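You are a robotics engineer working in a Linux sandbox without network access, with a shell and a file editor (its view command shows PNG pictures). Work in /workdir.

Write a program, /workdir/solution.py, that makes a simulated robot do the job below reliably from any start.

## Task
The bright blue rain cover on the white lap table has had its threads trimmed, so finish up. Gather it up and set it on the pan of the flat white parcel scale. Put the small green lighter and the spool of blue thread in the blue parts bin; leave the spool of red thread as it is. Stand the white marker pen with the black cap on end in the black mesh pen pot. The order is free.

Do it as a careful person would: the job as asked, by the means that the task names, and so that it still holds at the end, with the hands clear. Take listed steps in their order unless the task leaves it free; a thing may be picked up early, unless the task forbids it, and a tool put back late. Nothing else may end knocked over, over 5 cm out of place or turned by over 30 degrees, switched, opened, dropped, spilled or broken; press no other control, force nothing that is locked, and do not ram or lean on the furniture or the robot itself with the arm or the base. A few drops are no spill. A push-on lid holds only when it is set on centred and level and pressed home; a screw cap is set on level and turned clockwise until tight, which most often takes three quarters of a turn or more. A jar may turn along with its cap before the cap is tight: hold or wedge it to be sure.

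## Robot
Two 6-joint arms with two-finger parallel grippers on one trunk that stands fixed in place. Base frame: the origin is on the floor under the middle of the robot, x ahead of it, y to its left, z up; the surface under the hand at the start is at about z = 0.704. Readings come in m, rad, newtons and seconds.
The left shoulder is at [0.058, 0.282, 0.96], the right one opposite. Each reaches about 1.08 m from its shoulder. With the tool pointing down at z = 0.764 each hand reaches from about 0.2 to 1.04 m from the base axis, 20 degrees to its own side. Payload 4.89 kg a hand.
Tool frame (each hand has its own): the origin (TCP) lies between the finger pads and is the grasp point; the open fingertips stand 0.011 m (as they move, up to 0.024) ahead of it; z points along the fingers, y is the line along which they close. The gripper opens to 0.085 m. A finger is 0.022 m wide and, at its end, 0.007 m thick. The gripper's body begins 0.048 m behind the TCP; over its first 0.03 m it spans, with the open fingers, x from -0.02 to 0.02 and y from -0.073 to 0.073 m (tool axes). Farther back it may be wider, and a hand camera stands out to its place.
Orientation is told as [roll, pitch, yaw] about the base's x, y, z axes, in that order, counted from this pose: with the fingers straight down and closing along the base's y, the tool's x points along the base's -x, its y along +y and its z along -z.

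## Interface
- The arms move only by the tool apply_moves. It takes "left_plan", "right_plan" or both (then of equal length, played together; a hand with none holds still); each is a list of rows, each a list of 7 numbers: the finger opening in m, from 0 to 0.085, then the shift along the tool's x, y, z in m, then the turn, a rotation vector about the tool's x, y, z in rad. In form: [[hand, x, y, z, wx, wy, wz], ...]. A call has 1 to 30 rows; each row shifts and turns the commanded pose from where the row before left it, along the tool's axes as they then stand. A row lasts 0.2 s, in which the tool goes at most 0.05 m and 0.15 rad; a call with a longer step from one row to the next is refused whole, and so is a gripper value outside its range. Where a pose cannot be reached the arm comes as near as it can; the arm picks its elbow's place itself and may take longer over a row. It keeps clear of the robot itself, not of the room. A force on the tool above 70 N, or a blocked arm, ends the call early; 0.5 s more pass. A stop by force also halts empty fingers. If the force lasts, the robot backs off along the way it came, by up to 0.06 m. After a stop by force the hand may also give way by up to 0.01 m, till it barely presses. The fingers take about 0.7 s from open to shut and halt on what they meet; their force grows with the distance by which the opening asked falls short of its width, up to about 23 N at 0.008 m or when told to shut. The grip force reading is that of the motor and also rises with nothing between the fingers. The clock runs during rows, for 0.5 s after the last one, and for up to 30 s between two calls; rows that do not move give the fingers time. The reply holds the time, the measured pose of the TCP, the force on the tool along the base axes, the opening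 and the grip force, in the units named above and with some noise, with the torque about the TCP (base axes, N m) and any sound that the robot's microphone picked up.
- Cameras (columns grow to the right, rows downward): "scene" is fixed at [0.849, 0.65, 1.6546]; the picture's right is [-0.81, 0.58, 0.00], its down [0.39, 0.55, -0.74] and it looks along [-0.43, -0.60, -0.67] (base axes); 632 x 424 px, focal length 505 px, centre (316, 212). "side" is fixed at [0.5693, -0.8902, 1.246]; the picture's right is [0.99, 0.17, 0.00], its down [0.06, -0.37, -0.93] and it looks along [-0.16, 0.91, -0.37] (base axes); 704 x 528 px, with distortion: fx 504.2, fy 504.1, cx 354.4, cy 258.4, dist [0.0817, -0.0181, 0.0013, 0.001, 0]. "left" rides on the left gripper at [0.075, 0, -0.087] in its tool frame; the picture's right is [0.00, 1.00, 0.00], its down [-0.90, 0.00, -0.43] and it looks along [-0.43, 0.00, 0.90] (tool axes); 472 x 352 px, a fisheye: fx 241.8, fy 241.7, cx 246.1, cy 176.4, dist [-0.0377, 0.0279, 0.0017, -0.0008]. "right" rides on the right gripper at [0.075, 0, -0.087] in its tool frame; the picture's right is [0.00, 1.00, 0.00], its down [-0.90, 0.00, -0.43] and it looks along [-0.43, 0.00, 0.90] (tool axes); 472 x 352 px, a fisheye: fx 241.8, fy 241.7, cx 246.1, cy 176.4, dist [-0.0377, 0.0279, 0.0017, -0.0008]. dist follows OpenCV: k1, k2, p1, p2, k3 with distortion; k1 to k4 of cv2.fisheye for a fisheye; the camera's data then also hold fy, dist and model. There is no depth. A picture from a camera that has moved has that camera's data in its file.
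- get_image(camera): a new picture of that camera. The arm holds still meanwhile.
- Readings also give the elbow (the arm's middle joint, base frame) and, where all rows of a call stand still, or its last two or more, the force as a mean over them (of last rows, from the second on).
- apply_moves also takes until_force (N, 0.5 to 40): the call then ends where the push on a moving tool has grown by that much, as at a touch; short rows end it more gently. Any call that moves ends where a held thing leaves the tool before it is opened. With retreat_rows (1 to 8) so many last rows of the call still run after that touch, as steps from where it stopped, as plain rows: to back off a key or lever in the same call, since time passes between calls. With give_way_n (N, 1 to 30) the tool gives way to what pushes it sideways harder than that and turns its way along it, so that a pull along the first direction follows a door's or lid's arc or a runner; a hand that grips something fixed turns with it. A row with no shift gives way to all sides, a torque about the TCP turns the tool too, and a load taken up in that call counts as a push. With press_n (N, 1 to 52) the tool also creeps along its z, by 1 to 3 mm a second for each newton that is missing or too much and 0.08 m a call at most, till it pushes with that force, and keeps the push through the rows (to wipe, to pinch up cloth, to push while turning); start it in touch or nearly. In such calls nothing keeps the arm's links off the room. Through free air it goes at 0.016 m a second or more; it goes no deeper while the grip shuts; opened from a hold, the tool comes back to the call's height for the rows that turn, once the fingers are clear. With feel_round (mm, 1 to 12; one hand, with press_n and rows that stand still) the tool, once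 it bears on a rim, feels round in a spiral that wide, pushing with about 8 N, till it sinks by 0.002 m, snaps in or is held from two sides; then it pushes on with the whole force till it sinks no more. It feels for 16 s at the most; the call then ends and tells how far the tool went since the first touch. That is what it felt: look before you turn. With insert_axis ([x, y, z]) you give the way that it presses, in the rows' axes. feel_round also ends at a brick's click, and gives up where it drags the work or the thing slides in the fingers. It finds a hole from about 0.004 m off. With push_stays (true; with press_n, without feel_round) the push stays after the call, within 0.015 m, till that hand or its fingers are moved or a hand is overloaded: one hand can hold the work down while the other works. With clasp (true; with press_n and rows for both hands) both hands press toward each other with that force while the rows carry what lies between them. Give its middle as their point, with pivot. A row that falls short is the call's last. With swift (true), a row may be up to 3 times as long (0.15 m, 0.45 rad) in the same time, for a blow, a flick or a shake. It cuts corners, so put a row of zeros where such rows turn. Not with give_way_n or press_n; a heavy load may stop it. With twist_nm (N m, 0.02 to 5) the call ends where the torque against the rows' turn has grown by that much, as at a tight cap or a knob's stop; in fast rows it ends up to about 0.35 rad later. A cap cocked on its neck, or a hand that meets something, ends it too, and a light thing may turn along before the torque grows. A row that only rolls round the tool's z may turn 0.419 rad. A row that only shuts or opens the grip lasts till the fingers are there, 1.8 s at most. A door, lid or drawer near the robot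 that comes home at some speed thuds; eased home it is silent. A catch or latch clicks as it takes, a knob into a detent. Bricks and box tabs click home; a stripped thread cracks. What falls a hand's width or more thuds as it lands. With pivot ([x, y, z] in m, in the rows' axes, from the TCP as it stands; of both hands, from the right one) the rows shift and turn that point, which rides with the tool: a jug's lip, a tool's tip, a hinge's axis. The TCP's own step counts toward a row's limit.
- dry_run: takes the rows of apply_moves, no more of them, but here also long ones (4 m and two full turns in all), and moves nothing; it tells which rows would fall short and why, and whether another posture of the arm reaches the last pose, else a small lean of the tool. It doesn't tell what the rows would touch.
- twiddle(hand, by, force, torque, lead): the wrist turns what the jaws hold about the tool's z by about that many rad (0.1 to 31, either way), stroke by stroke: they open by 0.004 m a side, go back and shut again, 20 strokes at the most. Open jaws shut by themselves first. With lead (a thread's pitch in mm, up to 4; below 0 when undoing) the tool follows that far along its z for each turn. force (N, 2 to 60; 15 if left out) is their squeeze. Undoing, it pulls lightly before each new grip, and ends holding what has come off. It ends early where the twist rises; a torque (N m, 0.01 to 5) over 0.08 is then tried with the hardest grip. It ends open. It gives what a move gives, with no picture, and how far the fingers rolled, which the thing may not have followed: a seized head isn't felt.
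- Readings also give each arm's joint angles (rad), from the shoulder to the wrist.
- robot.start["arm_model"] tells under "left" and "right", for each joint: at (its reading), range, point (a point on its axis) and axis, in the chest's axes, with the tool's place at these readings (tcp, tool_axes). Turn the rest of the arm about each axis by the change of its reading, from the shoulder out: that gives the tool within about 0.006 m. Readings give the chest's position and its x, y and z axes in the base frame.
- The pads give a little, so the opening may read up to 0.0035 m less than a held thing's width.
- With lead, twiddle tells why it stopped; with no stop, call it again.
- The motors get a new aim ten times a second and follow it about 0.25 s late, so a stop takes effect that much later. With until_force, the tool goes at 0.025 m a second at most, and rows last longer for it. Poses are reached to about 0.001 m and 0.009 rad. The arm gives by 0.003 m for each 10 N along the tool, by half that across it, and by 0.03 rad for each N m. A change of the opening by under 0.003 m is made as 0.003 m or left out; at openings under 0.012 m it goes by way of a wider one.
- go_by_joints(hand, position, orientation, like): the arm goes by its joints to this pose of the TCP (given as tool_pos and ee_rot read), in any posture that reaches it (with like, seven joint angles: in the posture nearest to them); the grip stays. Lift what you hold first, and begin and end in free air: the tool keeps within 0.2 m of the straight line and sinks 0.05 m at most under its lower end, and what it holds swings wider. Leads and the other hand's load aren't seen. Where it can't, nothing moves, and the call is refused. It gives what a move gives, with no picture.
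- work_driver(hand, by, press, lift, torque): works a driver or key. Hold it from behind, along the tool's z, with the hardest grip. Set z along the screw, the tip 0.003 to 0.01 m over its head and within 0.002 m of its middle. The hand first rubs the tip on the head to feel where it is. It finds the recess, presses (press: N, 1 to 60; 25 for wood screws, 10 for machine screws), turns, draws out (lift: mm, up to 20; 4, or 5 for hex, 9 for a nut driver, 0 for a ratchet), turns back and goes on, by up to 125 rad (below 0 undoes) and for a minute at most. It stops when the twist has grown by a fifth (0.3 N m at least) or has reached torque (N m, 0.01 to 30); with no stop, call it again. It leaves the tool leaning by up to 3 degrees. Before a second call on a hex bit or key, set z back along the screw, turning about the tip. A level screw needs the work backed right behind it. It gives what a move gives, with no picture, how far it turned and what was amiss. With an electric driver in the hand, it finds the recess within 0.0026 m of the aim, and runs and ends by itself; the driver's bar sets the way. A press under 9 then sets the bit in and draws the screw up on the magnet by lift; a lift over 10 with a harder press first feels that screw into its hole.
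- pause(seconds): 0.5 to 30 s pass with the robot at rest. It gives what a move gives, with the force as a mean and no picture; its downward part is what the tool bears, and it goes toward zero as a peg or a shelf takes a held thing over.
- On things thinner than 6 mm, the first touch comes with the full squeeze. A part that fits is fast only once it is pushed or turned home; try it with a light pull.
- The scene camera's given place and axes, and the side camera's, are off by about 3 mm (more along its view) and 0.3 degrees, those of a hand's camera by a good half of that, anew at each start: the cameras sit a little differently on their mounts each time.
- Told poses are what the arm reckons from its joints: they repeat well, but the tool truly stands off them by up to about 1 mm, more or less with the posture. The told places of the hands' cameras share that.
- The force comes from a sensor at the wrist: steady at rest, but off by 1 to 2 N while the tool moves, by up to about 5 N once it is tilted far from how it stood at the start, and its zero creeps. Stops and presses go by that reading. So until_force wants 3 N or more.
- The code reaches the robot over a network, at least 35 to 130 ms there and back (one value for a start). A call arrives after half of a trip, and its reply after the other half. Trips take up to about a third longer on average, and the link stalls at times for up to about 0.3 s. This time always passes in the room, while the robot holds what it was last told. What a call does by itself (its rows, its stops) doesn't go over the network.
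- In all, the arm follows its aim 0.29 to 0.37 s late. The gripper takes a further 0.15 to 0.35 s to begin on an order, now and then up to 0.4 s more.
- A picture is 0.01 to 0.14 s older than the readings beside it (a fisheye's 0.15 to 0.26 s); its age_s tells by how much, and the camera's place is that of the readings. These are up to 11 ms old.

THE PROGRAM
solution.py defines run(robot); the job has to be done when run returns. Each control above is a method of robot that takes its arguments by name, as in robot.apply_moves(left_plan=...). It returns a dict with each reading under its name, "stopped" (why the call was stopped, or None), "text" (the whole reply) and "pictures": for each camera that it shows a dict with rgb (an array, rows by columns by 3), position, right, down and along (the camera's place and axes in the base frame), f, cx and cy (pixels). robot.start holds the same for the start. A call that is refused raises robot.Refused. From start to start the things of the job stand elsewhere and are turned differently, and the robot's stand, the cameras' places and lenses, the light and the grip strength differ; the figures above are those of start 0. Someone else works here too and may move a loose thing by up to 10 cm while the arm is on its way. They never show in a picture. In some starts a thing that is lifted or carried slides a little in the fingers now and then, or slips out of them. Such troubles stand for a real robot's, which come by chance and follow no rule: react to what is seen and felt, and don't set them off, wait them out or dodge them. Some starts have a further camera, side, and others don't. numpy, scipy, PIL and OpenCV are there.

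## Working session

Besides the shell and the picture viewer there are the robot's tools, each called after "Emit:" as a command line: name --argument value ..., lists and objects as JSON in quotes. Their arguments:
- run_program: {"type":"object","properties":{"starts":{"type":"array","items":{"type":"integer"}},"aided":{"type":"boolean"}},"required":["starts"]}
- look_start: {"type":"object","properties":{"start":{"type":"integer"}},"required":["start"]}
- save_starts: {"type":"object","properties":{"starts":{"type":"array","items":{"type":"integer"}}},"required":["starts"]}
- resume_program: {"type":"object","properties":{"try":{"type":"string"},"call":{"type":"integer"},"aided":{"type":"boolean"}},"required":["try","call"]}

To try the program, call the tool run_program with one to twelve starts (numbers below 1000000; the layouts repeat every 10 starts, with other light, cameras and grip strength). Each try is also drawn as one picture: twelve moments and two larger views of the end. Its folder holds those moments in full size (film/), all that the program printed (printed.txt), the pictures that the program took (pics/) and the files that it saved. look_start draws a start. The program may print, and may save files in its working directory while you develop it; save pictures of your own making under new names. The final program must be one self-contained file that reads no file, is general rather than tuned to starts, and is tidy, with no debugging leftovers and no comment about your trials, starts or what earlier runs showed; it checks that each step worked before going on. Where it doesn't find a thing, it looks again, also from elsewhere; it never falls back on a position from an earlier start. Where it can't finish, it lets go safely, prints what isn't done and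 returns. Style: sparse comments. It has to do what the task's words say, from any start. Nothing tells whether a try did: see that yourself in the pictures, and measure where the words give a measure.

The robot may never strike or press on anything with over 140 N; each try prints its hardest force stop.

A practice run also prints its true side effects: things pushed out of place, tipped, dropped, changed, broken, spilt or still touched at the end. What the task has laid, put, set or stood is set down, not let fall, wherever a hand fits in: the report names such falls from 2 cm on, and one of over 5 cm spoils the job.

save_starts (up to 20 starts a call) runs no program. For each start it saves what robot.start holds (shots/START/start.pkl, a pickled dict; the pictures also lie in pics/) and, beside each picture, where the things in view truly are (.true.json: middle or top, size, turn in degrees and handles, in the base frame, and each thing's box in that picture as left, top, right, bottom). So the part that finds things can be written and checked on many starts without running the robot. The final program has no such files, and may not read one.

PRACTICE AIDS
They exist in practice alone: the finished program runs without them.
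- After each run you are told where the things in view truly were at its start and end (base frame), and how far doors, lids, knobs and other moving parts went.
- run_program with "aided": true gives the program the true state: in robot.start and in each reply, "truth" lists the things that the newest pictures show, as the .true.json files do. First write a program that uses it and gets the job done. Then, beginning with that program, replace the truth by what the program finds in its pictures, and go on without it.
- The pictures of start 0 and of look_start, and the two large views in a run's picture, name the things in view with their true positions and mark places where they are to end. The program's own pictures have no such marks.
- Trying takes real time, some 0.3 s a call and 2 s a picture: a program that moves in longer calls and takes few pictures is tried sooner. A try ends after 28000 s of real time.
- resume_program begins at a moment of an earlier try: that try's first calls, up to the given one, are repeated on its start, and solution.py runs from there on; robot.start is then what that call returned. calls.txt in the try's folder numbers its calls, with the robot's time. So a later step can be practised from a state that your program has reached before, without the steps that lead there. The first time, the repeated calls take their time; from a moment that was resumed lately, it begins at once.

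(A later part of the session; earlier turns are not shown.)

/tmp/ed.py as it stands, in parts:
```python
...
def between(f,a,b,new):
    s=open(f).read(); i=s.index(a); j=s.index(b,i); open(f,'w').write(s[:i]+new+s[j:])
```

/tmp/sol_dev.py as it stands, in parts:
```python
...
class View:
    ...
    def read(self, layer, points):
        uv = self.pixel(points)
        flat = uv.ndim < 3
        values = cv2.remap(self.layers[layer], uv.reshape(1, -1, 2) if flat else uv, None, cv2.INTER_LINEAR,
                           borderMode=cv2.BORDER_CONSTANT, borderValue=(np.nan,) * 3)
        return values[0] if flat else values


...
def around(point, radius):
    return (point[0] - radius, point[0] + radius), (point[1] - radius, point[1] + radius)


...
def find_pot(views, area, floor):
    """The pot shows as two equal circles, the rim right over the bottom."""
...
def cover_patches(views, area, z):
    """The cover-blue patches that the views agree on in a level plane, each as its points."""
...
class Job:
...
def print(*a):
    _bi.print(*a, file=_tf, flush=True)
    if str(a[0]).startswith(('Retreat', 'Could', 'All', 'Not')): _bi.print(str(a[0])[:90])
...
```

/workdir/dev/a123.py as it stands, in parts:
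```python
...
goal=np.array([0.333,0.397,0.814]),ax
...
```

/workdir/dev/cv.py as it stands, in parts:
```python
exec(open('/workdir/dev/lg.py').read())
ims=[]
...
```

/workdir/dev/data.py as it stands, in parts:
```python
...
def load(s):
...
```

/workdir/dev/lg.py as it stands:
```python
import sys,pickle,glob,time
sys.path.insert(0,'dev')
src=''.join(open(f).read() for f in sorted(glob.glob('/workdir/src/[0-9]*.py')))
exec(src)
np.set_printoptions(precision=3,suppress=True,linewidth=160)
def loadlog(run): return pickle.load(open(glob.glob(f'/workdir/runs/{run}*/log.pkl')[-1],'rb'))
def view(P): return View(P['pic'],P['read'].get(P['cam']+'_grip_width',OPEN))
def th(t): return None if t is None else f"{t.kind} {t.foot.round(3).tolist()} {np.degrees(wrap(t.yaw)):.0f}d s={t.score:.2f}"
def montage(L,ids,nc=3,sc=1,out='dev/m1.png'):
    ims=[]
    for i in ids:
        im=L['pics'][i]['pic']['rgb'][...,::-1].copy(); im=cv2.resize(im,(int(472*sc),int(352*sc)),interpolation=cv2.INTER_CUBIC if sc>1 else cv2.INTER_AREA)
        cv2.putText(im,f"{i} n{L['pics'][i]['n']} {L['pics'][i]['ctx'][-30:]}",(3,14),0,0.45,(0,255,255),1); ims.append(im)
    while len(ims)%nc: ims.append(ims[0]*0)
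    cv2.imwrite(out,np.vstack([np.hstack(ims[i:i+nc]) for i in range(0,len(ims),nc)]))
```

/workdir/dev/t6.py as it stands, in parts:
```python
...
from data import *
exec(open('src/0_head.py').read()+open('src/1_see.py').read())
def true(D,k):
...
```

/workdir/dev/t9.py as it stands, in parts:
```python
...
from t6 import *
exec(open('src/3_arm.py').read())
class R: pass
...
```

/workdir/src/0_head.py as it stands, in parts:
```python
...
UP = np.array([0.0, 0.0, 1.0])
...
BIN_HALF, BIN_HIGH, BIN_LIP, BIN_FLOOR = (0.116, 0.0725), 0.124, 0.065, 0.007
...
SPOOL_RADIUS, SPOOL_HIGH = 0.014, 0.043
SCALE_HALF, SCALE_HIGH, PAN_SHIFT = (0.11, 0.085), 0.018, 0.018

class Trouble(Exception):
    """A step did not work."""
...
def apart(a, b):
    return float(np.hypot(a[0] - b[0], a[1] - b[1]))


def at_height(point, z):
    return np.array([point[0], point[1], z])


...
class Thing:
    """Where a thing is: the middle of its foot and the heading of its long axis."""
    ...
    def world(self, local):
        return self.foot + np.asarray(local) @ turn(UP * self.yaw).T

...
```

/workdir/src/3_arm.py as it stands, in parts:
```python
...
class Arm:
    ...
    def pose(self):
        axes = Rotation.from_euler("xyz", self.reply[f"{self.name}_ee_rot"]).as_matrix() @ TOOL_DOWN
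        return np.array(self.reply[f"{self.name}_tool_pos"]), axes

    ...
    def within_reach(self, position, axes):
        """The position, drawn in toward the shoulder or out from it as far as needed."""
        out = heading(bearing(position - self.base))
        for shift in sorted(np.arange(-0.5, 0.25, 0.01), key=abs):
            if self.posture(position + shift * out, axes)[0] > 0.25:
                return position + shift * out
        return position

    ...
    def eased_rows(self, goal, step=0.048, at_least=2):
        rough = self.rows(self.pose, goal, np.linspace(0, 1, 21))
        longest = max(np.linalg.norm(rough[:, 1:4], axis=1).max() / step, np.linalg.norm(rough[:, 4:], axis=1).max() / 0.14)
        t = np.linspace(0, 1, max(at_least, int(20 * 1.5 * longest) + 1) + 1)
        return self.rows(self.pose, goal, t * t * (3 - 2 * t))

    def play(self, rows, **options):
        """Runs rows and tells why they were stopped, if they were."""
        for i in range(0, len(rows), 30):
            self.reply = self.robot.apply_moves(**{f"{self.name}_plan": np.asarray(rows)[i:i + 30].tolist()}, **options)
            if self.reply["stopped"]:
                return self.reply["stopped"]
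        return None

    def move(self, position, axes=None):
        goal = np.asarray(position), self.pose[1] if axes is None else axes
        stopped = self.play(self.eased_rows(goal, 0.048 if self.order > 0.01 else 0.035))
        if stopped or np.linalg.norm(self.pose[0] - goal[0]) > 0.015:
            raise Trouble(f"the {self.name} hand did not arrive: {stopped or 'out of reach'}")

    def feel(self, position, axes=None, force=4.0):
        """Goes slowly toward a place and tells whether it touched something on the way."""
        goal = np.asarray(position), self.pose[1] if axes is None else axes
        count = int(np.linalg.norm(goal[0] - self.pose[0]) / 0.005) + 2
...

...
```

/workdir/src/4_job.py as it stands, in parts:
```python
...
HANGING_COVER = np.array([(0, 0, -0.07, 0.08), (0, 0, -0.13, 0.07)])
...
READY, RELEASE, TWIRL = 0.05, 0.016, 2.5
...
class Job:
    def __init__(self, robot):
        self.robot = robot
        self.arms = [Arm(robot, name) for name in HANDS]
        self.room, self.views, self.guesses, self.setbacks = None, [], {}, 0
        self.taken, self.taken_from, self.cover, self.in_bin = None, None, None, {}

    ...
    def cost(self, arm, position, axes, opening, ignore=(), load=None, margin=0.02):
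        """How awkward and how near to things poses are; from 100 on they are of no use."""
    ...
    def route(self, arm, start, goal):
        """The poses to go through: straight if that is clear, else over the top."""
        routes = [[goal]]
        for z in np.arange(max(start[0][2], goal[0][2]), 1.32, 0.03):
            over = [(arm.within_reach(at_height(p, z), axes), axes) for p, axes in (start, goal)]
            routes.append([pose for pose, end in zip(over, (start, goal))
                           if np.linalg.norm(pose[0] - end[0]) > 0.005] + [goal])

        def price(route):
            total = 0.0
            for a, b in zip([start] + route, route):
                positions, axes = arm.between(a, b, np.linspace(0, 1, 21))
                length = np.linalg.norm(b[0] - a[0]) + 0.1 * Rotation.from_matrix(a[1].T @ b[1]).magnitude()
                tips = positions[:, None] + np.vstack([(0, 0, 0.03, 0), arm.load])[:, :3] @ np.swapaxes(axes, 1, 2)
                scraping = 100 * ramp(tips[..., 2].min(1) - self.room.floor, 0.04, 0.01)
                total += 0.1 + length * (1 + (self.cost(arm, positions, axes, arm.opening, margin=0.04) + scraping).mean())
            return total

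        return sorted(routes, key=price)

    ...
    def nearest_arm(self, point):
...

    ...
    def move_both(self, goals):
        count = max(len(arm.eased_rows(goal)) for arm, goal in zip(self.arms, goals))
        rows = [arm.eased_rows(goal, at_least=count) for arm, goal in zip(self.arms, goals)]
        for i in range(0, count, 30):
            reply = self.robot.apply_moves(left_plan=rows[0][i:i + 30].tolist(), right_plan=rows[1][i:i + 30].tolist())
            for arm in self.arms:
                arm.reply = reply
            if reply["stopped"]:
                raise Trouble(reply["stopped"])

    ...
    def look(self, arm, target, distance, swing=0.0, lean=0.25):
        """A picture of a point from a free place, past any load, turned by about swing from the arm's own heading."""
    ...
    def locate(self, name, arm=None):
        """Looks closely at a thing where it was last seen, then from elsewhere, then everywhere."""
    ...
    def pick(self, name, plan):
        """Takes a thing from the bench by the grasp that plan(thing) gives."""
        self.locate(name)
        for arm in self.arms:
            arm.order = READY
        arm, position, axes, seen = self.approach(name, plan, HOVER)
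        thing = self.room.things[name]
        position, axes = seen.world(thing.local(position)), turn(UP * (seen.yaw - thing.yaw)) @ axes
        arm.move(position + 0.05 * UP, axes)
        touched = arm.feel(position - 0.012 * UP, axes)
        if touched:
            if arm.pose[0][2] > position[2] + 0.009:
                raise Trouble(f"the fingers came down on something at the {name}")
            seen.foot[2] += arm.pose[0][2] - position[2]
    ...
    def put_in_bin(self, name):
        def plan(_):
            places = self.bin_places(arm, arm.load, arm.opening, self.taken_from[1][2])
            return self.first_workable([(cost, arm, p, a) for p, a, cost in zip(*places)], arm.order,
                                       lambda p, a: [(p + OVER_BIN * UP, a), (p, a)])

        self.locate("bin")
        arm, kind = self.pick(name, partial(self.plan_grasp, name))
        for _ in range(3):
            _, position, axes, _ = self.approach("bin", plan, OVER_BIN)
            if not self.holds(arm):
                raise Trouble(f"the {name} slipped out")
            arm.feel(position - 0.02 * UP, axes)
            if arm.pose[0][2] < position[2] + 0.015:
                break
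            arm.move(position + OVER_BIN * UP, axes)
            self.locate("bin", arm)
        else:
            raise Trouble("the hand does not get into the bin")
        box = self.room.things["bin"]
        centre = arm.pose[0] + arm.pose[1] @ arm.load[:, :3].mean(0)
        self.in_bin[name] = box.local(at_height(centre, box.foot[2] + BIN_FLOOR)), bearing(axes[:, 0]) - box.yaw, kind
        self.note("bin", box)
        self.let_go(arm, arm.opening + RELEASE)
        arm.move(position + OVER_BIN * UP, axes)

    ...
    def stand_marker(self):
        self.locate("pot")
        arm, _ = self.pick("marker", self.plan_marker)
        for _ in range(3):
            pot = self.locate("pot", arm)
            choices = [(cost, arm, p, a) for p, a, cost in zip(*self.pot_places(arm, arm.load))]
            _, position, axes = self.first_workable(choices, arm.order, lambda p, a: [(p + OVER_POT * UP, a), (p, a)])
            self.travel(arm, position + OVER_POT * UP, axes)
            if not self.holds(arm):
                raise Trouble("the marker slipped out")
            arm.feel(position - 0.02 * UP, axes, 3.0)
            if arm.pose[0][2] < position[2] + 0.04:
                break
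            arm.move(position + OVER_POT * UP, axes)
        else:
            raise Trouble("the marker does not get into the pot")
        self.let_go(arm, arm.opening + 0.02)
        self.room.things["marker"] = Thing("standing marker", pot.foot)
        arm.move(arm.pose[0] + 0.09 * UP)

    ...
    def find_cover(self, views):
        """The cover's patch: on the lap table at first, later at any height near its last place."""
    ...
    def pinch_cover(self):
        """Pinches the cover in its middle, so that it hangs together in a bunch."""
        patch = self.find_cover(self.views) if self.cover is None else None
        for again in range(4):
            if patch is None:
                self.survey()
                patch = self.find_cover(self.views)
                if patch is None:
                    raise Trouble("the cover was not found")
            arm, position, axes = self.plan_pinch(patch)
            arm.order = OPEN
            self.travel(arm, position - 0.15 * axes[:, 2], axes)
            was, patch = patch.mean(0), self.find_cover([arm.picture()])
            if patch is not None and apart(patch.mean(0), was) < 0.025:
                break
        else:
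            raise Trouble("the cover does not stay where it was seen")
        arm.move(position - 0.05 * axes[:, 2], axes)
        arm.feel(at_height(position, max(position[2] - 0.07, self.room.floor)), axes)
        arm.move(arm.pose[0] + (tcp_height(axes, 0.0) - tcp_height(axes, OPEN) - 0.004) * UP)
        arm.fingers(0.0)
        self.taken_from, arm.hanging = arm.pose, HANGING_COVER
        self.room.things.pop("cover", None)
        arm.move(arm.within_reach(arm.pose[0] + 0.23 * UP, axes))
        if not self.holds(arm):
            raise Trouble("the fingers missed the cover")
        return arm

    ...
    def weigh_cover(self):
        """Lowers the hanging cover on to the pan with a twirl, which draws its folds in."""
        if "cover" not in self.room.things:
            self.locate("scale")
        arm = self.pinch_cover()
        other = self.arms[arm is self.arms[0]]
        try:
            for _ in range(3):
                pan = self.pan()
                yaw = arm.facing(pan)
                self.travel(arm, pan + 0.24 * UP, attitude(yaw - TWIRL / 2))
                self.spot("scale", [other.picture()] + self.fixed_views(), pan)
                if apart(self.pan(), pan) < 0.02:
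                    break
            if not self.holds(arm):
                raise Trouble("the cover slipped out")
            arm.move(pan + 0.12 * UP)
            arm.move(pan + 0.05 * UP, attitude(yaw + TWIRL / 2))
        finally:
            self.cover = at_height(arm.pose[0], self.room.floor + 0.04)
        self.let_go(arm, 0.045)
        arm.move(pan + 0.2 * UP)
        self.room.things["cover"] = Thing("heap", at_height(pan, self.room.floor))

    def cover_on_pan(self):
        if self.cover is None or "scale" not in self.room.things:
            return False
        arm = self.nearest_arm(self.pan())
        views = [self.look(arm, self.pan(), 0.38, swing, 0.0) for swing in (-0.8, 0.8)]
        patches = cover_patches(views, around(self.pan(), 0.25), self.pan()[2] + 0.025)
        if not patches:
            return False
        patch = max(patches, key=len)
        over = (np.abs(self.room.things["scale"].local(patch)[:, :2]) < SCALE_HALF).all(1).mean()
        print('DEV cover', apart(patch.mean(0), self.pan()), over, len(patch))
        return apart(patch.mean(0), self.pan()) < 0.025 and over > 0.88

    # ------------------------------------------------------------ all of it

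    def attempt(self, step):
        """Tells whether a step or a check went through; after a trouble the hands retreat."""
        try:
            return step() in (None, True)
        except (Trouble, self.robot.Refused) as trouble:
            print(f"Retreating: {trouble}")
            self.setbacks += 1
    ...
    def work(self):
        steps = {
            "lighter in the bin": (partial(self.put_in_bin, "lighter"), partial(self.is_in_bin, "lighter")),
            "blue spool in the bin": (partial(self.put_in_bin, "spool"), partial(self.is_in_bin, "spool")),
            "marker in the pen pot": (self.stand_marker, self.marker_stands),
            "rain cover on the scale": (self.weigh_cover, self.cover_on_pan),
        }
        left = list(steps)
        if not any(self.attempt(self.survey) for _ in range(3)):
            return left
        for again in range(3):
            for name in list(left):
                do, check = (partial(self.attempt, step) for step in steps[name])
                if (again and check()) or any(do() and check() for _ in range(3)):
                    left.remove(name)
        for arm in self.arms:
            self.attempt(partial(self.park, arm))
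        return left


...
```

View /workdir/dev/m1.png

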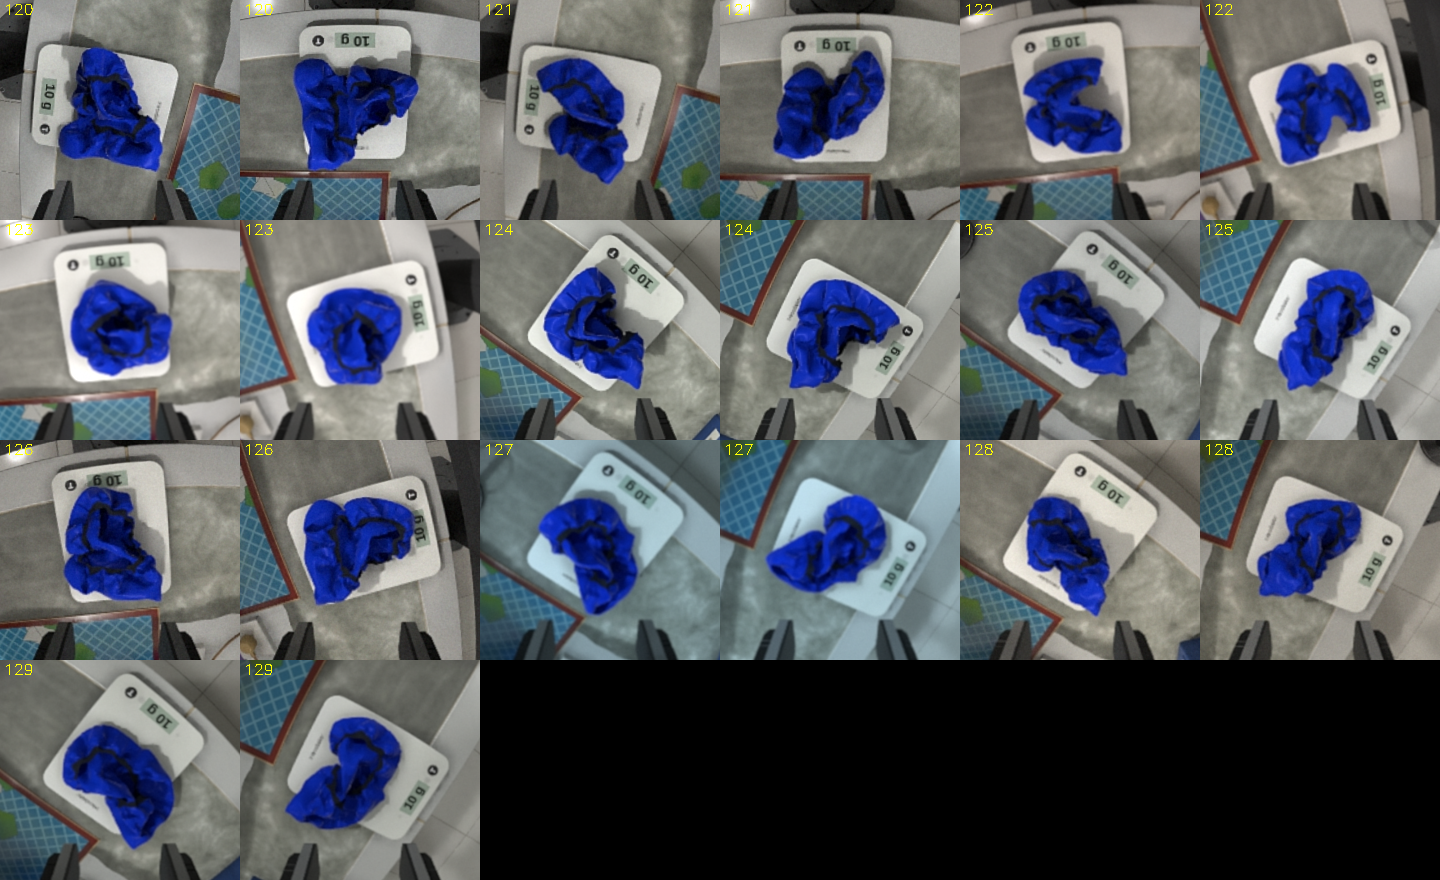

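```bash
cd /workdir; cat > dev/pv.py <<'E'
exec(open('/workdir/dev/lg.py').read())
ims=[]
for s in sys.argv[1:]:
    L=loadlog(s)
    ids=[i for i,P in enumerate(L['pics']) if P['ctx'].endswith('stand_marker/let_go')][-1:]
    for i in ids:
        P=L['pics'][i]; V=view(P); t=L['truth']['pen pot']['centre']
        sc=[find_pot([V],around(t,0.19),0.7)[0]]
        im=P['pic']['rgb'][...,::-1].copy(); im=cv2.resize(im,(354,264),interpolation=cv2.INTER_AREA); cv2.putText(im,s[-3:],(3,14),0,0.5,(0,255,255),1); ims.append(im)
        print(s,t,th(sc[0]))
while len(ims)%4: ims.append(ims[0]*0)
cv2.imwrite('dev/m1.png',np.vstack([np.hstack(ims[i:i+4]) for i in range(0,len(ims),4)]))
E
python dev/pv.py 012_start12{0,1,2,3,4,5,6,7,8,9} | cut -c1-420
```

```text
012_start120 [0.363, -0.311, 0.749] pot [0.549, -0.345, 0.7] 0d s=0.22
012_start121 [0.272, -0.41, 0.749] pot [0.272, -0.288, 0.7] 0d s=0.28
012_start122 [0.278, -0.386, 0.749] pot [0.112, -0.298, 0.7] 0d s=0.25
012_start123 [0.313, -0.485, 0.749] pot [0.123, -0.521, 0.7] 0d s=0.26
012_start124 [0.359, -0.216, 0.749] pot [0.359, -0.22, 0.7] 0d s=0.54
012_start125 [0.355, -0.132, 0.749] pot [0.347, -0.116, 0.7] 0d s=0.41
012_start126 [0.284, -0.337, 0.749] pot [0.284, -0.323, 0.7] 0d s=0.21
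012_start127 [0.477, -0.153, 0.749] pot [0.475, -0.153, 0.7] 0d s=0.31
012_start128 [0.27, -0.109, 0.749] pot [0.276, -0.103, 0.7] 0d s=0.23
012_start129 [0.226, -0.112, 0.749] pot [0.218, -0.11, 0.7] 0d s=0.19
```

View /workdir/dev/m1.png

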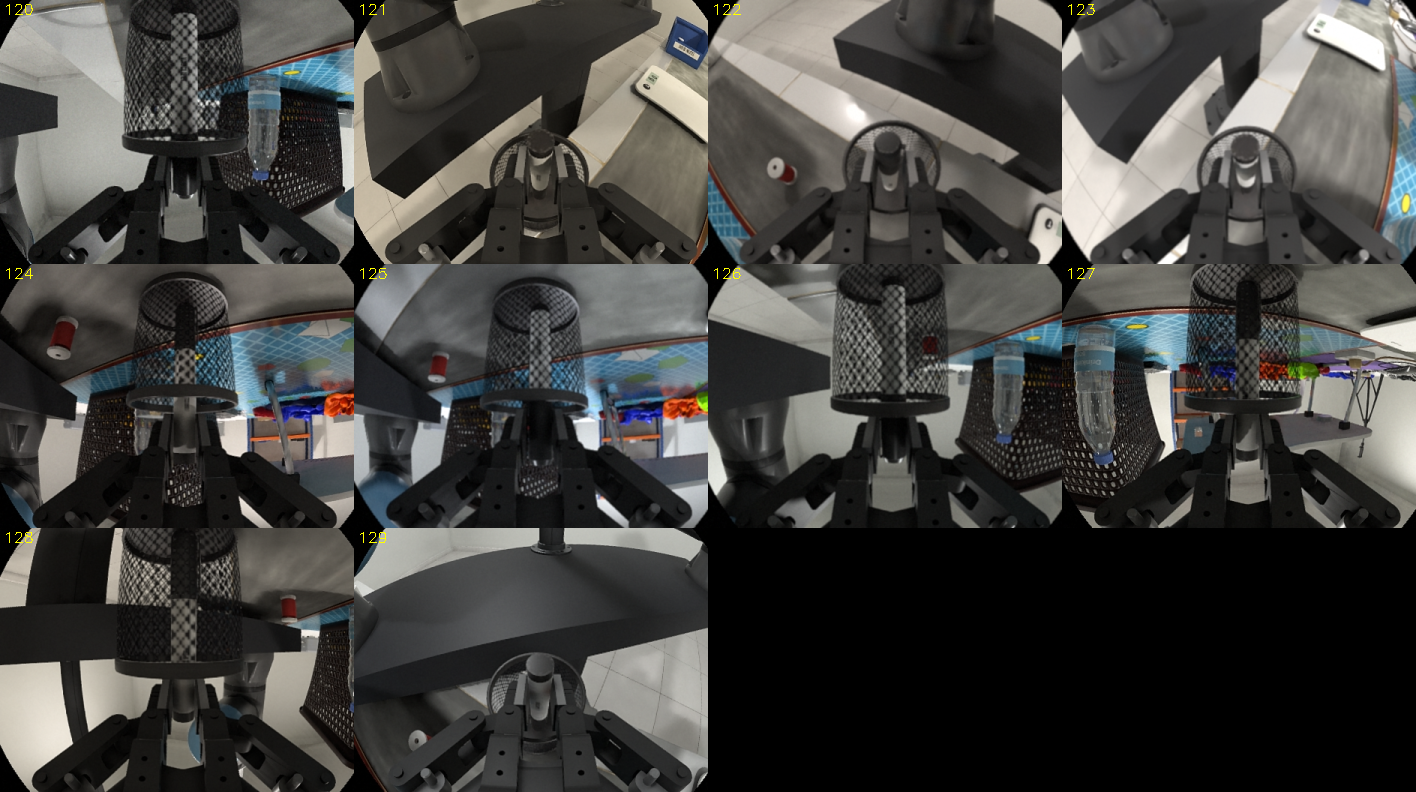

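```bash
cd /workdir; cat dev/ed.py; cat > dev/e20.py <<'E'
import sys; sys.path.insert(0,'dev')
def sub(fn,a,b):
    s=open(fn).read(); assert s.count(a)==1,(s.count(a),a); open(fn,'w').write(s.replace(a,b))
J='src/4_job.py'; A='src/3_arm.py'
sub(J,'''        for z in np.arange(max(start[0][2], goal[0][2]), 1.32, 0.03):
            over = [(arm.within_reach(at_height(p, z), axes), axes) for p, axes in (start, goal)]
            routes.append([pose for pose, end in zip(over, (start, goal))
                           if np.linalg.norm(pose[0] - end[0]) > 0.005] + [goal])
''','''        for z in np.arange(min(start[0][2], goal[0][2]) + 0.04, 1.34, 0.04):
            routes.append([(arm.within_reach(at_height(p, z), axes), axes) for p, axes in (start, goal) if z > p[2]] + [goal])
''')
sub(J,'''                positions, axes = arm.between(a, b, np.linspace(0, 1, 21))
                length = np.linalg.norm(b[0] - a[0]) + 0.1 * Rotation.from_matrix(a[1].T @ b[1]).magnitude()
''','''                length = np.linalg.norm(b[0] - a[0]) + 0.1 * Rotation.from_matrix(a[1].T @ b[1]).magnitude()
                positions, axes = arm.between(a, b, np.linspace(0, 1, 11 + int(length / 0.015)))
''')
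sub(J,'''                total += 0.1 + length * (1 + (self.cost(arm, positions, axes, arm.opening, margin=0.04) + scraping).mean())
''','''                costs = self.cost(arm, positions, axes, arm.opening, margin=0.04) + scraping
                total += 0.1 + length * (1 + costs.mean())
                worst = max(worst, costs.max())
''')
sub(J,'''            total = 0.0
            for a, b in zip([start] + route, route):''','''            total, worst = 0.0, 0.0
            for a, b in zip([start] + route, route):''')
sub(J,'''            return total

        return sorted(routes, key=price)''','''            return total + 0.2 * worst

        return sorted(routes, key=price)''')
sub(A,'''        stopped = self.play(self.eased_rows(goal, 0.048 if self.order > 0.01 else 0.035))
        if stopped or np.linalg.norm(self.pose[0] - goal[0]) > 0.015:
            raise Trouble(f"the {self.name} hand did not arrive: {stopped or 'out of reach'}")
''','''        for _ in range(2):
            stopped = self.play(self.eased_rows(goal, 0.048 if self.order > 0.01 else 0.035))
            if stopped or np.linalg.norm(self.reply[f"{self.name}_wrist_force"]) > 20:
                raise Trouble(f"the {self.name} hand was stopped: {stopped or 'it presses on something'}")
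            if np.linalg.norm(self.pose[0] - goal[0]) < 0.012:
                return
        raise Trouble(f"the {self.name} hand does not get there")
''')
sub(J,'''        self.locate(name)
        for arm in self.arms:
            arm.order = READY
''','''        for arm in self.arms:
            arm.order = READY
''')
sub(J,'''        self.locate("bin")
        arm, kind = self.pick(''','''        self.locate("bin")
        foot = self.locate(name).foot
        if (np.abs(self.room.things["bin"].local(foot)[:2]) < BIN_HALF).all():
            return
        arm, kind = self.pick(''')
sub(J,'''        self.locate("pot")
        arm, _ = self.pick(''','''        self.locate("pot")
        self.locate("marker")
        arm, _ = self.pick(''')
sub(J,'''            arm.feel(position - 0.02 * UP, axes, 3.0)
''','''            if not arm.feel(position - 0.018 * UP, axes, 3.0):
                raise Trouble("the marker does not meet the bottom of the pot")
''')
sub(J,'''        for again in range(3):
            for name in list(left):
                do, check = (partial(self.attempt, step) for step in steps[name])
                if (again and check()) or any(do() and check() for _ in range(3)):
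                    left.remove(name)
''','''        for _ in range(3):
            for name in list(left):
                do, check = steps[name]
                for _ in range(3):
                    self.attempt(do)
                    if self.attempt(check):
                        left.remove(name)
                        break
''')
sub(J,'''        patch = self.find_cover(self.views) if self.cover is None else None
        for again in range(4):''','''        patch = self.find_cover(self.views)
        for _ in range(4):''')
sub(J,'''        self.room.things["cover"] = Thing("heap", at_height(pan, self.room.floor))

''','''        self.room.things["cover"] = Thing("heap", at_height(pan, self.room.floor))
        self.weighings += 1

''')
sub(J,'''self.room, self.views, self.guesses, self.setbacks = None, [], {}, 0''','''self.room, self.views, self.guesses, self.setbacks, self.weighings = None, [], {}, 0, 0''')
s=open(J).read(); i=s.index('    def cover_on_pan'); j=s.index('    # ------------------------------------------------------------ all of it')
s=s[:i]+'''    def cover_on_pan(self):
        """A heap that hangs over the edge is gathered again; a little overhang passes after that."""
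        if self.cover is None or "scale" not in self.room.things or apart(self.cover, self.pan()) > 0.15:
            return False
        arm = self.nearest_arm(self.pan())
        self.views = [self.look(arm, self.pan(), 0.38, swing, 0.0) for swing in (-0.8, 0.8)]
        patches = cover_patches(self.views, around(self.pan(), 0.25), self.pan()[2] + 0.025)
        if not patches:
            return False
        patch = max(patches, key=len)
        local = self.room.things["scale"].local(patch) - [PAN_SHIFT, 0, 0]
        over = (np.abs(local[:, :2]) < PAN_HALF).all(1).mean()
        print('DEV cover', round(apart(patch.mean(0), self.pan()), 4), round(over, 3), len(patch))
        return over > (0.85 if self.weighings < 3 else 0.75)

'''+s[j:]
open(J,'w').write(s)
sub('src/0_head.py','SCALE_HALF, SCALE_HIGH, PAN_SHIFT = (0.11, 0.085), 0.018, 0.018','SCALE_HALF, SCALE_HIGH, PAN_HALF, PAN_SHIFT = (0.11, 0.085), 0.018, 0.072, 0.018')
E
python dev/e20.py; cat > dev/cv2_.py <<'E'
exec(open('/workdir/dev/lg.py').read())
for s in sys.argv[1:]:
    L=loadlog(s)
    V=[view(P) for P in L['pics'] if 'cover_on_pan' in P['ctx']][-2:]
    t=L['truth']['parcel scale']; sc=Thing('scale',at_height(t['centre'],0.7),np.radians(t['turn_deg'] if 'turn_deg' in t else t.get('yaw_deg',t.get('turn')))+np.pi/2)
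    pan=sc.world([PAN_SHIFT,0,SCALE_HIGH]); c=L['truth']['bright blue rain cover']['centre']
    patch=max(cover_patches(V,around(pan,0.25),pan[2]+0.025),key=len)
    local=sc.local(patch)-[PAN_SHIFT,0,0]
    print(s,pan,'true off',round(apart(c,pan),3),'seen',round(apart(patch.mean(0),pan),3),'over pan',(np.abs(local[:,:2])<0.072).all(1).mean().round(2),'over body',(np.abs(sc.local(patch)[:,:2])<SCALE_HALF).all(1).mean().round(2))
print(t)
E
python dev/cv2_.py 012_start12{0,1,2,3,4,5,6,7,8,9} 010_start11{0,1,2,3,4,5,6,7,8,9}; python dev/a123.py | tail -7
```

```text
def sub(f,a,b,cnt=1):
    s=open(f).read(); assert s.count(a)>=1,(f,a); open(f,'w').write(s.replace(a,b,cnt))
def between(f,a,b,new):
    s=open(f).read(); i=s.index(a); j=s.index(b,i); open(f,'w').write(s[:i]+new+s[j:])
[-0.296  0.    -0.955] [-0.955 -0.     0.296]
[ 0.597 -0.52   1.321]
[array([0.333, 0.397, 0.854]), array([0.333, 0.397, 0.814])]
[array([0.333, 0.397, 0.894]), array([0.333, 0.397, 0.814])]
[array([0.327, 0.378, 0.974]), array([0.333, 0.397, 0.814])]
[0.643 0.638 0.637 0.639 0.643 0.648 0.632 0.58  0.528 0.476 0.425 0.373 0.322 0.271 0.221 0.172 0.125 0.083 0.055 0.031 0.028]
[0.798 0.799 0.8   0.8   0.8   0.8   0.8   0.8   0.8   0.8   0.8   0.799 0.798 0.796 0.794 0.791 0.788 0.784 0.779 0.737 0.475]AttributeError: 'NoneType' object has no attribute 'radians'

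The above exception was the direct cause of the following exception:

Traceback (most recent call last):
  File "/workdir/dev/cv2_.py", line 5, in <module>
    t=L['truth']['parcel scale']; sc=Thing('scale',at_height(t['centre'],0.7),np.radians(t['turn_deg'] if 'turn_deg' in t else t.get('yaw_deg',t.get('turn')))+np.pi/2)
                                                                              ~~~~~~~~~~^^^^^^^^^^^^^^^^^^^^^^^^^^^^^^^^^^^^^^^^^^^^^^^^^^^^^^^^^^^^^^^^^^^^^^
TypeError: loop of ufunc does not support argument 0 of type NoneType which has no callable radians method
```

```bash
cd /workdir; python - <<'E'
import sys; sys.path.insert(0,'dev')
from ed import sub
J='src/4_job.py'
sub(J,"        patch = self.find_cover(self.views)\n        for _ in range(4):","        patch = self.find_cover(self.views) if self.views else None\n        for _ in range(4):")
sub(J,"        self.taken_from, arm.hanging = arm.pose, HANGING_COVER\n","        self.taken_from, arm.hanging, self.views = arm.pose, HANGING_COVER, []\n")
import pickle
print(pickle.load(open('runs/012_start120/log.pkl','rb'))['truth']['parcel scale'])
E
```

```text
{'name': 'parcel scale', 'centre': [0.37, -0.03, 0.709], 'size': [0.17, 0.22, 0.018], 'yaw': -90.0, 'tilt': 0, 'foot_top_z': [0.7, 0.718]}
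```

```bash
cd /workdir; sed -i "s/t\['turn_deg'\] if 'turn_deg' in t else t.get('yaw_deg',t.get('turn'))/t['yaw']/; /^print(t)/d" dev/cv2_.py; python dev/cv2_.py 012_start12{0,1,2,3,4,5,6,7,8,9} 010_start11{0,1,2,3,4,5,6,7,8,9}; cat build.sh
```

```text
012_start120 [ 0.388 -0.03   0.718] true off 0.007 seen 0.015 over pan 0.87 over body 0.99
012_start121 [ 0.388 -0.03   0.718] true off 0.018 seen 0.019 over pan 0.88 over body 0.98
012_start122 [ 0.338 -0.08   0.718] true off 0.007 seen 0.008 over pan 0.99 over body 1.0
012_start123 [ 0.388 -0.03   0.718] true off 0.011 seen 0.005 over pan 0.98 over body 1.0
012_start124 [0.536 0.058 0.718] true off 0.007 seen 0.009 over pan 0.93 over body 0.99
012_start125 [0.536 0.058 0.718] true off 0.007 seen 0.007 over pan 0.86 over body 0.97
012_start126 [ 0.338 -0.08   0.718] true off 0.008 seen 0.012 over pan 0.9 over body 1.0
012_start127 [0.607 0.058 0.718] true off 0.009 seen 0.011 over pan 0.9 over body 0.99
012_start128 [ 0.536 -0.013  0.718] true off 0.01 seen 0.012 over pan 0.94 over body 1.0
012_start129 [0.536 0.058 0.718] true off 0.014 seen 0.024 over pan 0.79 over body 0.87
010_start110 [ 0.388 -0.03   0.718] true off 0.002 seen 0.011 over pan 0.86 over body 0.96
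010_start111 [ 0.388 -0.03   0.718] true off 0.017 seen 0.017 over pan 0.87 over body 0.99
010_start112 [ 0.338 -0.08   0.718] true off 0.012 seen 0.006 over pan 0.92 over body 0.99
010_start113 [ 0.388 -0.03   0.718] true off 0.004 seen 0.005 over pan 0.95 over body 1.0
010_start114 [0.536 0.058 0.718] true off 0.004 seen 0.009 over pan 0.89 over body 0.95
010_start115 [0.536 0.058 0.718] true off 0.014 seen 0.018 over pan 0.9 over body 1.0
010_start116 [ 0.338 -0.08   0.718] true off 0.007 seen 0.018 over pan 0.83 over body 0.97
010_start117 [0.607 0.058 0.718] true off 0.016 seen 0.02 over pan 0.89 over body 0.99
010_start118 [ 0.536 -0.013  0.718] true off 0.007 seen 0.007 over pan 0.87 over body 0.97
010_start119 [0.536 0.058 0.718] true off 0.012 seen 0.015 over pan 0.88 over body 0.98
#!/bin/bash
# ./build.sh [dev [extra files]] : src/*.py -> solution.py
cd /workdir; cat src/[0-9]*.py > solution.py
if [ "$1" = dev ]; then shift; cat dev/hook.py "$@" >> solution.py; fi
python3 -m py_compile solution.py && wc -l solution.py
```

```bash
cd /workdir; cat > dev/x_re.py <<'E'

def HOOK(wrapm, st, LOG):
    def work(self):
        self.attempt(self.survey)
        for i in range(4):
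            self.attempt(self.weigh_cover); self.attempt(self.cover_on_pan)
            t = LOG['truth']['bright blue rain cover']
            print('ROUND', i, t['centre'], t['lies_open'], 'off', round(apart(t['centre'], self.pan()), 3), 'low', min(c[2] for c in t['corners'] + t['own_corners']))
        return []
    Job.work = work
E
./build.sh dev dev/x_re.py
```

```text
1416 solution.py
```

Emit:
run_program --starts '[130,132,134,137,138,139]' --aided true

```text
start 130: the program ran to its end; ended at 253 s after 162 calls; force stops 0; side effects: none; picture: runs/014_start130/film.png
truly, at the start (base frame, m): marker pen middle [0.442, -0.176, 0.709], turned -145.0 degrees; pen pot middle [0.363, -0.311, 0.749], turned 115.0 degrees; thread spool middle [0.29, 0.085, 0.721], turned 9.0 degrees; parts bin middle [0.324, 0.344, 0.762], turned 161.0 degrees; thread lighter middle [0.416, 0.15, 0.706], turned 51.0 degrees; bright blue rain cover middle [0.894, 0.033, 0.96], its own corners (two of the hem, then the upper outer ends) [[0.809, 0.119, 0.967], [0.803, -0.018, 0.959], [0.954, -0.12, 0.971], [0.999, 0.147, 0.959]], the middle of its top edge [0.983, 0.017, 0.953], 90% lying open; parcel scale pan top [0.388, -0.03, 0.718], turned -90.0 degrees; bottle cap middle [0.558, -0.458, 0.891], turned 110.0 degrees; lap table middle [0.852, -0.051, 0.931], turned -90.0 degrees; water bottle middle [0.558, -0.458, 0.799], turned 110.0 degrees
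truly, at the end (base frame, m): marker pen middle [0.442, -0.176, 0.709], turned -145.0 degrees; pen pot middle [0.363, -0.311, 0.749], turned 115.0 degrees; thread spool middle [0.29, 0.085, 0.721], turned 9.0 degrees; parts bin middle [0.324, 0.344, 0.762], turned 161.0 degrees; thread lighter middle [0.416, 0.15, 0.706], turned 51.0 degrees; bright blue rain cover middle [0.388, -0.041, 0.742], its own corners (two of the hem, then the upper outer ends) [[0.431, -0.094, 0.718], [0.445, -0.004, 0.73], [0.35, 0.03, 0.719], [0.378, -0.035, 0.718]], the middle of its top edge [0.358, -0.016, 0.728], 35% lying open; parcel scale pan top [0.388, -0.03, 0.718], turned -90.0 degrees; parcel scale middle [0.37, -0.03, 0.709], turned -90.0 degrees; parcel scale tare button middle [0.284, -0.085, 0.719], slid to -0.0 (shut 0.0, open 0.002); mains plug middle [0.65, 0.085, 0.725], turned -90.0 degrees; bottle cap middle [0.558, -0.458, 0.891], turned 110.0 degrees
truly, parts that move: parcel scale tare button slides from 0 (shut) to 2 (open) mm: -0 at the start, -0 to -0 on the way, -0 at the end; left folding leg turns from 0 (shut) to 96 (open) degrees: -0 at the start, -0 to -0 on the way, 0 at the end; right folding leg turns from 0 (shut) to 96 (open) degrees: -0 at the start, -0 to -0 on the way, -0 at the end
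All done.

start 132: the program ran to its end; ended at 278 s after 165 calls; force stops 0; side effects: none; picture: runs/014_start132/film.png
truly, at the start (base frame, m): marker pen middle [0.291, -0.248, 0.709], turned 121.0 degrees; pen pot middle [0.278, -0.386, 0.749], turned -44.0 degrees; thread spool middle [0.333, 0.101, 0.721], turned -167.0 degrees; parts bin middle [0.295, 0.328, 0.763], turned 53.0 degrees; thread lighter middle [0.256, 0.138, 0.706], turned -21.0 degrees; bright blue rain cover middle [0.844, -0.017, 0.96], its own corners (two of the hem, then the upper outer ends) [[0.759, 0.07, 0.967], [0.753, -0.068, 0.959], [0.904, -0.17, 0.971], [0.949, 0.097, 0.959]], the middle of its top edge [0.933, -0.033, 0.953], 90% lying open; parcel scale pan top [0.338, -0.08, 0.718], turned -90.0 degrees; bottle cap middle [0.508, -0.508, 0.891], turned 110.0 degrees; parcel scale tare button middle [0.234, -0.135, 0.719], slid to -0.0 (shut 0.0, open 0.002); parcel scale middle [0.32, -0.08, 0.709], turned -90.0 degrees; mains cord middle [0.541, 0.256, 0.708]; water bottle middle [0.508, -0.508, 0.799], turned 110.0 degrees; thread spool middle [0.35, -0.52, 0.721], turned -90.0 degrees; USB connector middle [0.548, 0.372, 0.703], turned 91.0 degrees; USB charger middle [0.536, 0.496, 0.748], turned -95.0 degrees; white extension plug middle [0.54, 0.538, 0.73], turned -95.0 degrees
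truly, at the end (base frame, m): marker pen middle [0.291, -0.248, 0.709], turned 121.0 degrees; pen pot middle [0.278, -0.386, 0.749], turned -44.0 degrees; thread spool middle [0.333, 0.101, 0.721], turned -167.0 degrees; parts bin middle [0.295, 0.328, 0.763], turned 53.0 degrees; thread lighter middle [0.256, 0.138, 0.706], turned -21.0 degrees; bright blue rain cover middle [0.335, -0.073, 0.74], its own corners (two of the hem, then the upper outer ends) [[0.365, -0.002, 0.724], [0.318, -0.067, 0.729], [0.258, -0.068, 0.719], [0.314, -0.089, 0.728]], the middle of its top edge [0.343, -0.116, 0.757], 32% lying open; parcel scale pan top [0.338, -0.08, 0.718], turned -90.0 degrees; parcel scale middle [0.32, -0.08, 0.709], turned -90.0 degrees; parcel scale tare button middle [0.234, -0.135, 0.719], slid to -0.0 (shut 0.0, open 0.002); mains plug middle [0.6, 0.035, 0.725], turned -90.0 degrees
truly, parts that move: parcel scale tare button slides from 0 (shut) to 2 (open) mm: -0 at the start, -0 to -0 on the way, -0 at the end; left folding leg turns from 0 (shut) to 96 (open) degrees: -0 at the start, -0 to -0 on the way, -0 at the end; right folding leg turns from 0 (shut) to 96 (open) degrees: -0 at the start, -0 to -0 on the way, -0 at the end
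All done.

start 134: the program ran to its end; ended at 259 s after 163 calls; force stops 0; side effects: none; picture: runs/014_start134/film.png
truly, at the start (base frame, m): marker pen middle [0.359, -0.058, 0.709], turned -100.0 degrees; pen pot middle [0.359, -0.216, 0.749], turned 153.0 degrees; thread spool middle [0.675, 0.373, 0.721], turned -43.0 degrees; parts bin middle [0.873, 0.337, 0.762], turned -38.0 degrees; thread lighter middle [0.685, 0.254, 0.706], turned -152.0 degrees; bright blue rain cover middle [0.938, -0.255, 0.96], its own corners (two of the hem, then the upper outer ends) [[0.939, -0.134, 0.967], [0.838, -0.227, 0.959], [0.872, -0.406, 0.971], [1.093, -0.249, 0.959]], the middle of its top edge [0.99, -0.33, 0.953], 90% lying open; parcel scale pan top [0.536, 0.058, 0.718], turned -135.0 degrees; bottle cap middle [0.354, -0.365, 0.891], turned 65.0 degrees
truly, at the end (base frame, m): marker pen middle [0.359, -0.058, 0.709], turned -100.0 degrees; pen pot middle [0.359, -0.216, 0.749], turned 153.0 degrees; thread spool middle [0.675, 0.373, 0.721], turned -43.0 degrees; parts bin middle [0.873, 0.337, 0.762], turned -38.0 degrees; thread lighter middle [0.685, 0.254, 0.706], turned -152.0 degrees; bright blue rain cover middle [0.537, 0.071, 0.744], its own corners (two of the hem, then the upper outer ends) [[0.536, 0.138, 0.725], [0.472, 0.048, 0.743], [0.497, 0.018, 0.736], [0.518, 0.025, 0.735]], the middle of its top edge [0.581, 0.041, 0.734], 26% lying open; parcel scale pan top [0.536, 0.058, 0.718], turned -135.0 degrees; parcel scale middle [0.523, 0.071, 0.709], turned -135.0 degrees; parcel scale tare button middle [0.424, 0.093, 0.719], slid to -0.0 (shut 0.0, open 0.002); mains plug middle [0.803, -0.046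, 0.725], turned -135.0 degrees; scouring sponge middle [0.792, -0.507, 0.963]
truly, parts that move: parcel scale tare button slides from 0 (shut) to 2 (open) mm: -0 at the start, -0 to -0 on the way, -0 at the end; left folding leg turns from 0 (shut) to 96 (open) degrees: -0 at the start, -0 to 0.1 on the way, 0.1 at the end; right folding leg turns from 0 (shut) to 96 (open) degrees: -0 at the start, -0 to -0 on the way, -0 at the end
All done.

start 137: the program ran to its end; ended at 265 s after 162 calls; force stops 0; side effects: none; picture: runs/014_start137/film.png
truly, at the start (base frame, m): marker pen middle [0.277, -0.141, 0.709], turned 76.0 degrees; pen pot middle [0.477, -0.153, 0.749], turned -103.0 degrees; thread spool middle [0.75, 0.348, 0.721], turned 37.0 degrees; parts bin middle [0.934, 0.401, 0.762], turned 169.0 degrees; thread lighter middle [0.815, 0.119, 0.706], turned 45.0 degrees; bright blue rain cover middle [1.009, -0.255, 0.96], its own corners (two of the hem, then the upper outer ends) [[1.01, -0.134, 0.967], [0.909, -0.227, 0.959], [0.943, -0.406, 0.971], [1.164, -0.249, 0.959]], the middle of its top edge [1.061, -0.33, 0.953], 90% lying open; parcel scale pan top [0.607, 0.058, 0.718], turned -135.0 degrees; bottle cap middle [0.424, -0.365, 0.891], turned 65.0 degrees
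truly, at the end (base frame, m): marker pen middle [0.277, -0.141, 0.709], turned 76.0 degrees; pen pot middle [0.477, -0.153, 0.749], turned -103.0 degrees; thread spool middle [0.75, 0.348, 0.721], turned 37.0 degrees; parts bin middle [0.934, 0.401, 0.762], turned 169.0 degrees; thread lighter middle [0.815, 0.119, 0.706], turned 45.0 degrees; bright blue rain cover middle [0.611, 0.057, 0.744], its own corners (two of the hem, then the upper outer ends) [[0.679, 0.058, 0.73], [0.611, 0.117, 0.755], [0.611, 0.079, 0.718], [0.599, 0.049, 0.725]], the middle of its top edge [0.555, 0.065, 0.73], 22% lying open; parcel scale pan top [0.607, 0.058, 0.718], turned -135.0 degrees; parcel scale middle [0.594, 0.071, 0.709], turned -135.0 degrees; parcel scale tare button middle [0.494, 0.093, 0.719], slid to -0.0 (shut 0.0, open 0.002); mains plug middle [0.873, -0.046, 0.725], turned -135.0 degrees
truly, parts that move: parcel scale tare button slides from 0 (shut) to 2 (open) mm: -0 at the start, -0 to -0 on the way, -0 at the end; left folding leg turns from 0 (shut) to 96 (open) degrees: -0 at the start, -0 to -0 on the way, -0 at the end; right folding leg turns from 0 (shut) to 96 (open) degrees: -0 at the start, -0 to -0 on the way, -0 at the end
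All done.

start 138: the program ran to its end; ended at 270 s after 164 calls; force stops 0; side effects: none; picture: runs/014_start138/film.png
truly, at the start (base frame, m): marker pen middle [0.377, -0.217, 0.709], turned 127.0 degrees; pen pot middle [0.27, -0.109, 0.749], turned 45.0 degrees; thread spool middle [0.689, 0.016, 0.721], turned -118.0 degrees; parts bin middle [0.856, 0.279, 0.762], turned -3.0 degrees; thread lighter middle [0.575, 0.192, 0.706], turned -14.0 degrees; bright blue rain cover middle [0.938, -0.326, 0.96], its own corners (two of the hem, then the upper outer ends) [[0.939, -0.205, 0.967], [0.838, -0.298, 0.959], [0.872, -0.476, 0.971], [1.093, -0.32, 0.959]], the middle of its top edge [0.99, -0.4, 0.953], 90% lying open; parcel scale pan top [0.536, -0.013, 0.718], turned -135.0 degrees; bottle cap middle [0.354, -0.436, 0.891], turned 65.0 degrees; lap table middle [0.849, -0.356, 0.931], turned -135.0 degrees; water bottle middle [0.354, -0.436, 0.799], turned 65.0 degrees; parcel scale middle [0.523, 0.0, 0.709], turned -135.0 degrees; parcel scale tare button middle [0.424, 0.022, 0.719], slid to -0.0 (shut 0.0, open 0.002)
truly, at the end (base frame, m): marker pen middle [0.377, -0.217, 0.709], turned 127.0 degrees; pen pot middle [0.27, -0.109, 0.749], turned 45.0 degrees; thread spool middle [0.689, 0.016, 0.721], turned -118.0 degrees; parts bin middle [0.856, 0.279, 0.762], turned -3.0 degrees; thread lighter middle [0.575, 0.192, 0.706], turned -14.0 degrees; bright blue rain cover middle [0.524, -0.003, 0.738], its own corners (two of the hem, then the upper outer ends) [[0.508, 0.061, 0.731], [0.469, -0.021, 0.719], [0.486, -0.013, 0.724], [0.543, -0.072, 0.723]], the middle of its top edge [0.54, -0.033,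 0.726], 28% lying open; parcel scale pan top [0.536, -0.013, 0.718], turned -135.0 degrees; parcel scale middle [0.523, 0.0, 0.709], turned -135.0 degrees; parcel scale tare button middle [0.424, 0.022, 0.719], slid to -0.0 (shut 0.0, open 0.002); mains plug middle [0.803, -0.117, 0.725], turned -135.0 degrees; scouring sponge middle [0.792, -0.577, 0.963]
truly, parts that move: parcel scale tare button slides from 0 (shut) to 2 (open) mm: -0 at the start, -0 to -0 on the way, -0 at the end; left folding leg turns from 0 (shut) to 96 (open) degrees: -0 at the start, -0 to -0 on the way, -0 at the end; right folding leg turns from 0 (shut) to 96 (open) degrees: -0 at the start, -0 to -0 on the way, -0 at the end
All done.

start 139: the program ran to its end; ended at 261 s after 163 calls; force stops 0; side effects: none; picture: runs/014_start139/film.png
truly, at the start (base frame, m): marker pen middle [0.344, -0.091, 0.709], turned -134.0 degrees; pen pot middle [0.226, -0.112, 0.749], turned 39.0 degrees; thread spool middle [0.65, 0.146, 0.721], turned 26.0 degrees; parts bin middle [0.798, 0.346, 0.762], turned -139.0 degrees; thread lighter middle [0.652, 0.282, 0.706], turned -76.0 degrees; bright blue rain cover middle [0.938, -0.255, 0.96], its own corners (two of the hem, then the upper outer ends) [[0.939, -0.134, 0.967], [0.838, -0.227, 0.959], [0.872, -0.406, 0.971], [1.093, -0.249, 0.959]], the middle of its top edge [0.99, -0.33, 0.953], 90% lying open; parcel scale pan top [0.536, 0.058, 0.718], turned -135.0 degrees; bottle cap middle [0.354, -0.365, 0.891], turned 65.0 degrees; lap table middle [0.849, -0.285, 0.931], turned -135.0 degrees
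truly, at the end (base frame, m): marker pen middle [0.344, -0.091, 0.709], turned -134.0 degrees; pen pot middle [0.226, -0.112, 0.749], turned 39.0 degrees; thread spool middle [0.65, 0.146, 0.721], turned 26.0 degrees; parts bin middle [0.798, 0.346, 0.762], turned -139.0 degrees; thread lighter middle [0.652, 0.282, 0.706], turned -76.0 degrees; bright blue rain cover middle [0.524, 0.051, 0.738], its own corners (two of the hem, then the upper outer ends) [[0.539, 0.111, 0.722], [0.473, 0.088, 0.718], [0.493, 0.046, 0.718], [0.554, 0.001, 0.718]], the middle of its top edge [0.541, 0.014, 0.737], 27% lying open; parcel scale pan top [0.536, 0.058, 0.718], turned -135.0 degrees; parcel scale middle [0.523, 0.071, 0.709], turned -135.0 degrees; parcel scale tare button middle [0.424, 0.093, 0.719], slid to -0.0 (shut 0.0, open 0.002); mains plug middle [0.803, -0.046, 0.725], turned -135.0 degrees; scouring sponge middle [0.792, -0.507, 0.963]
truly, parts that move: parcel scale tare button slides from 0 (shut) to 2 (open) mm: -0 at the start, -0 to -0 on the way, -0 at the end; left folding leg turns from 0 (shut) to 96 (open) degrees: -0 at the start, -0 to -0 on the way, -0 at the end; right folding leg turns from 0 (shut) to 96 (open) degrees: -0 at the start, -0 to -0 on the way, -0 at the end
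All done.
```

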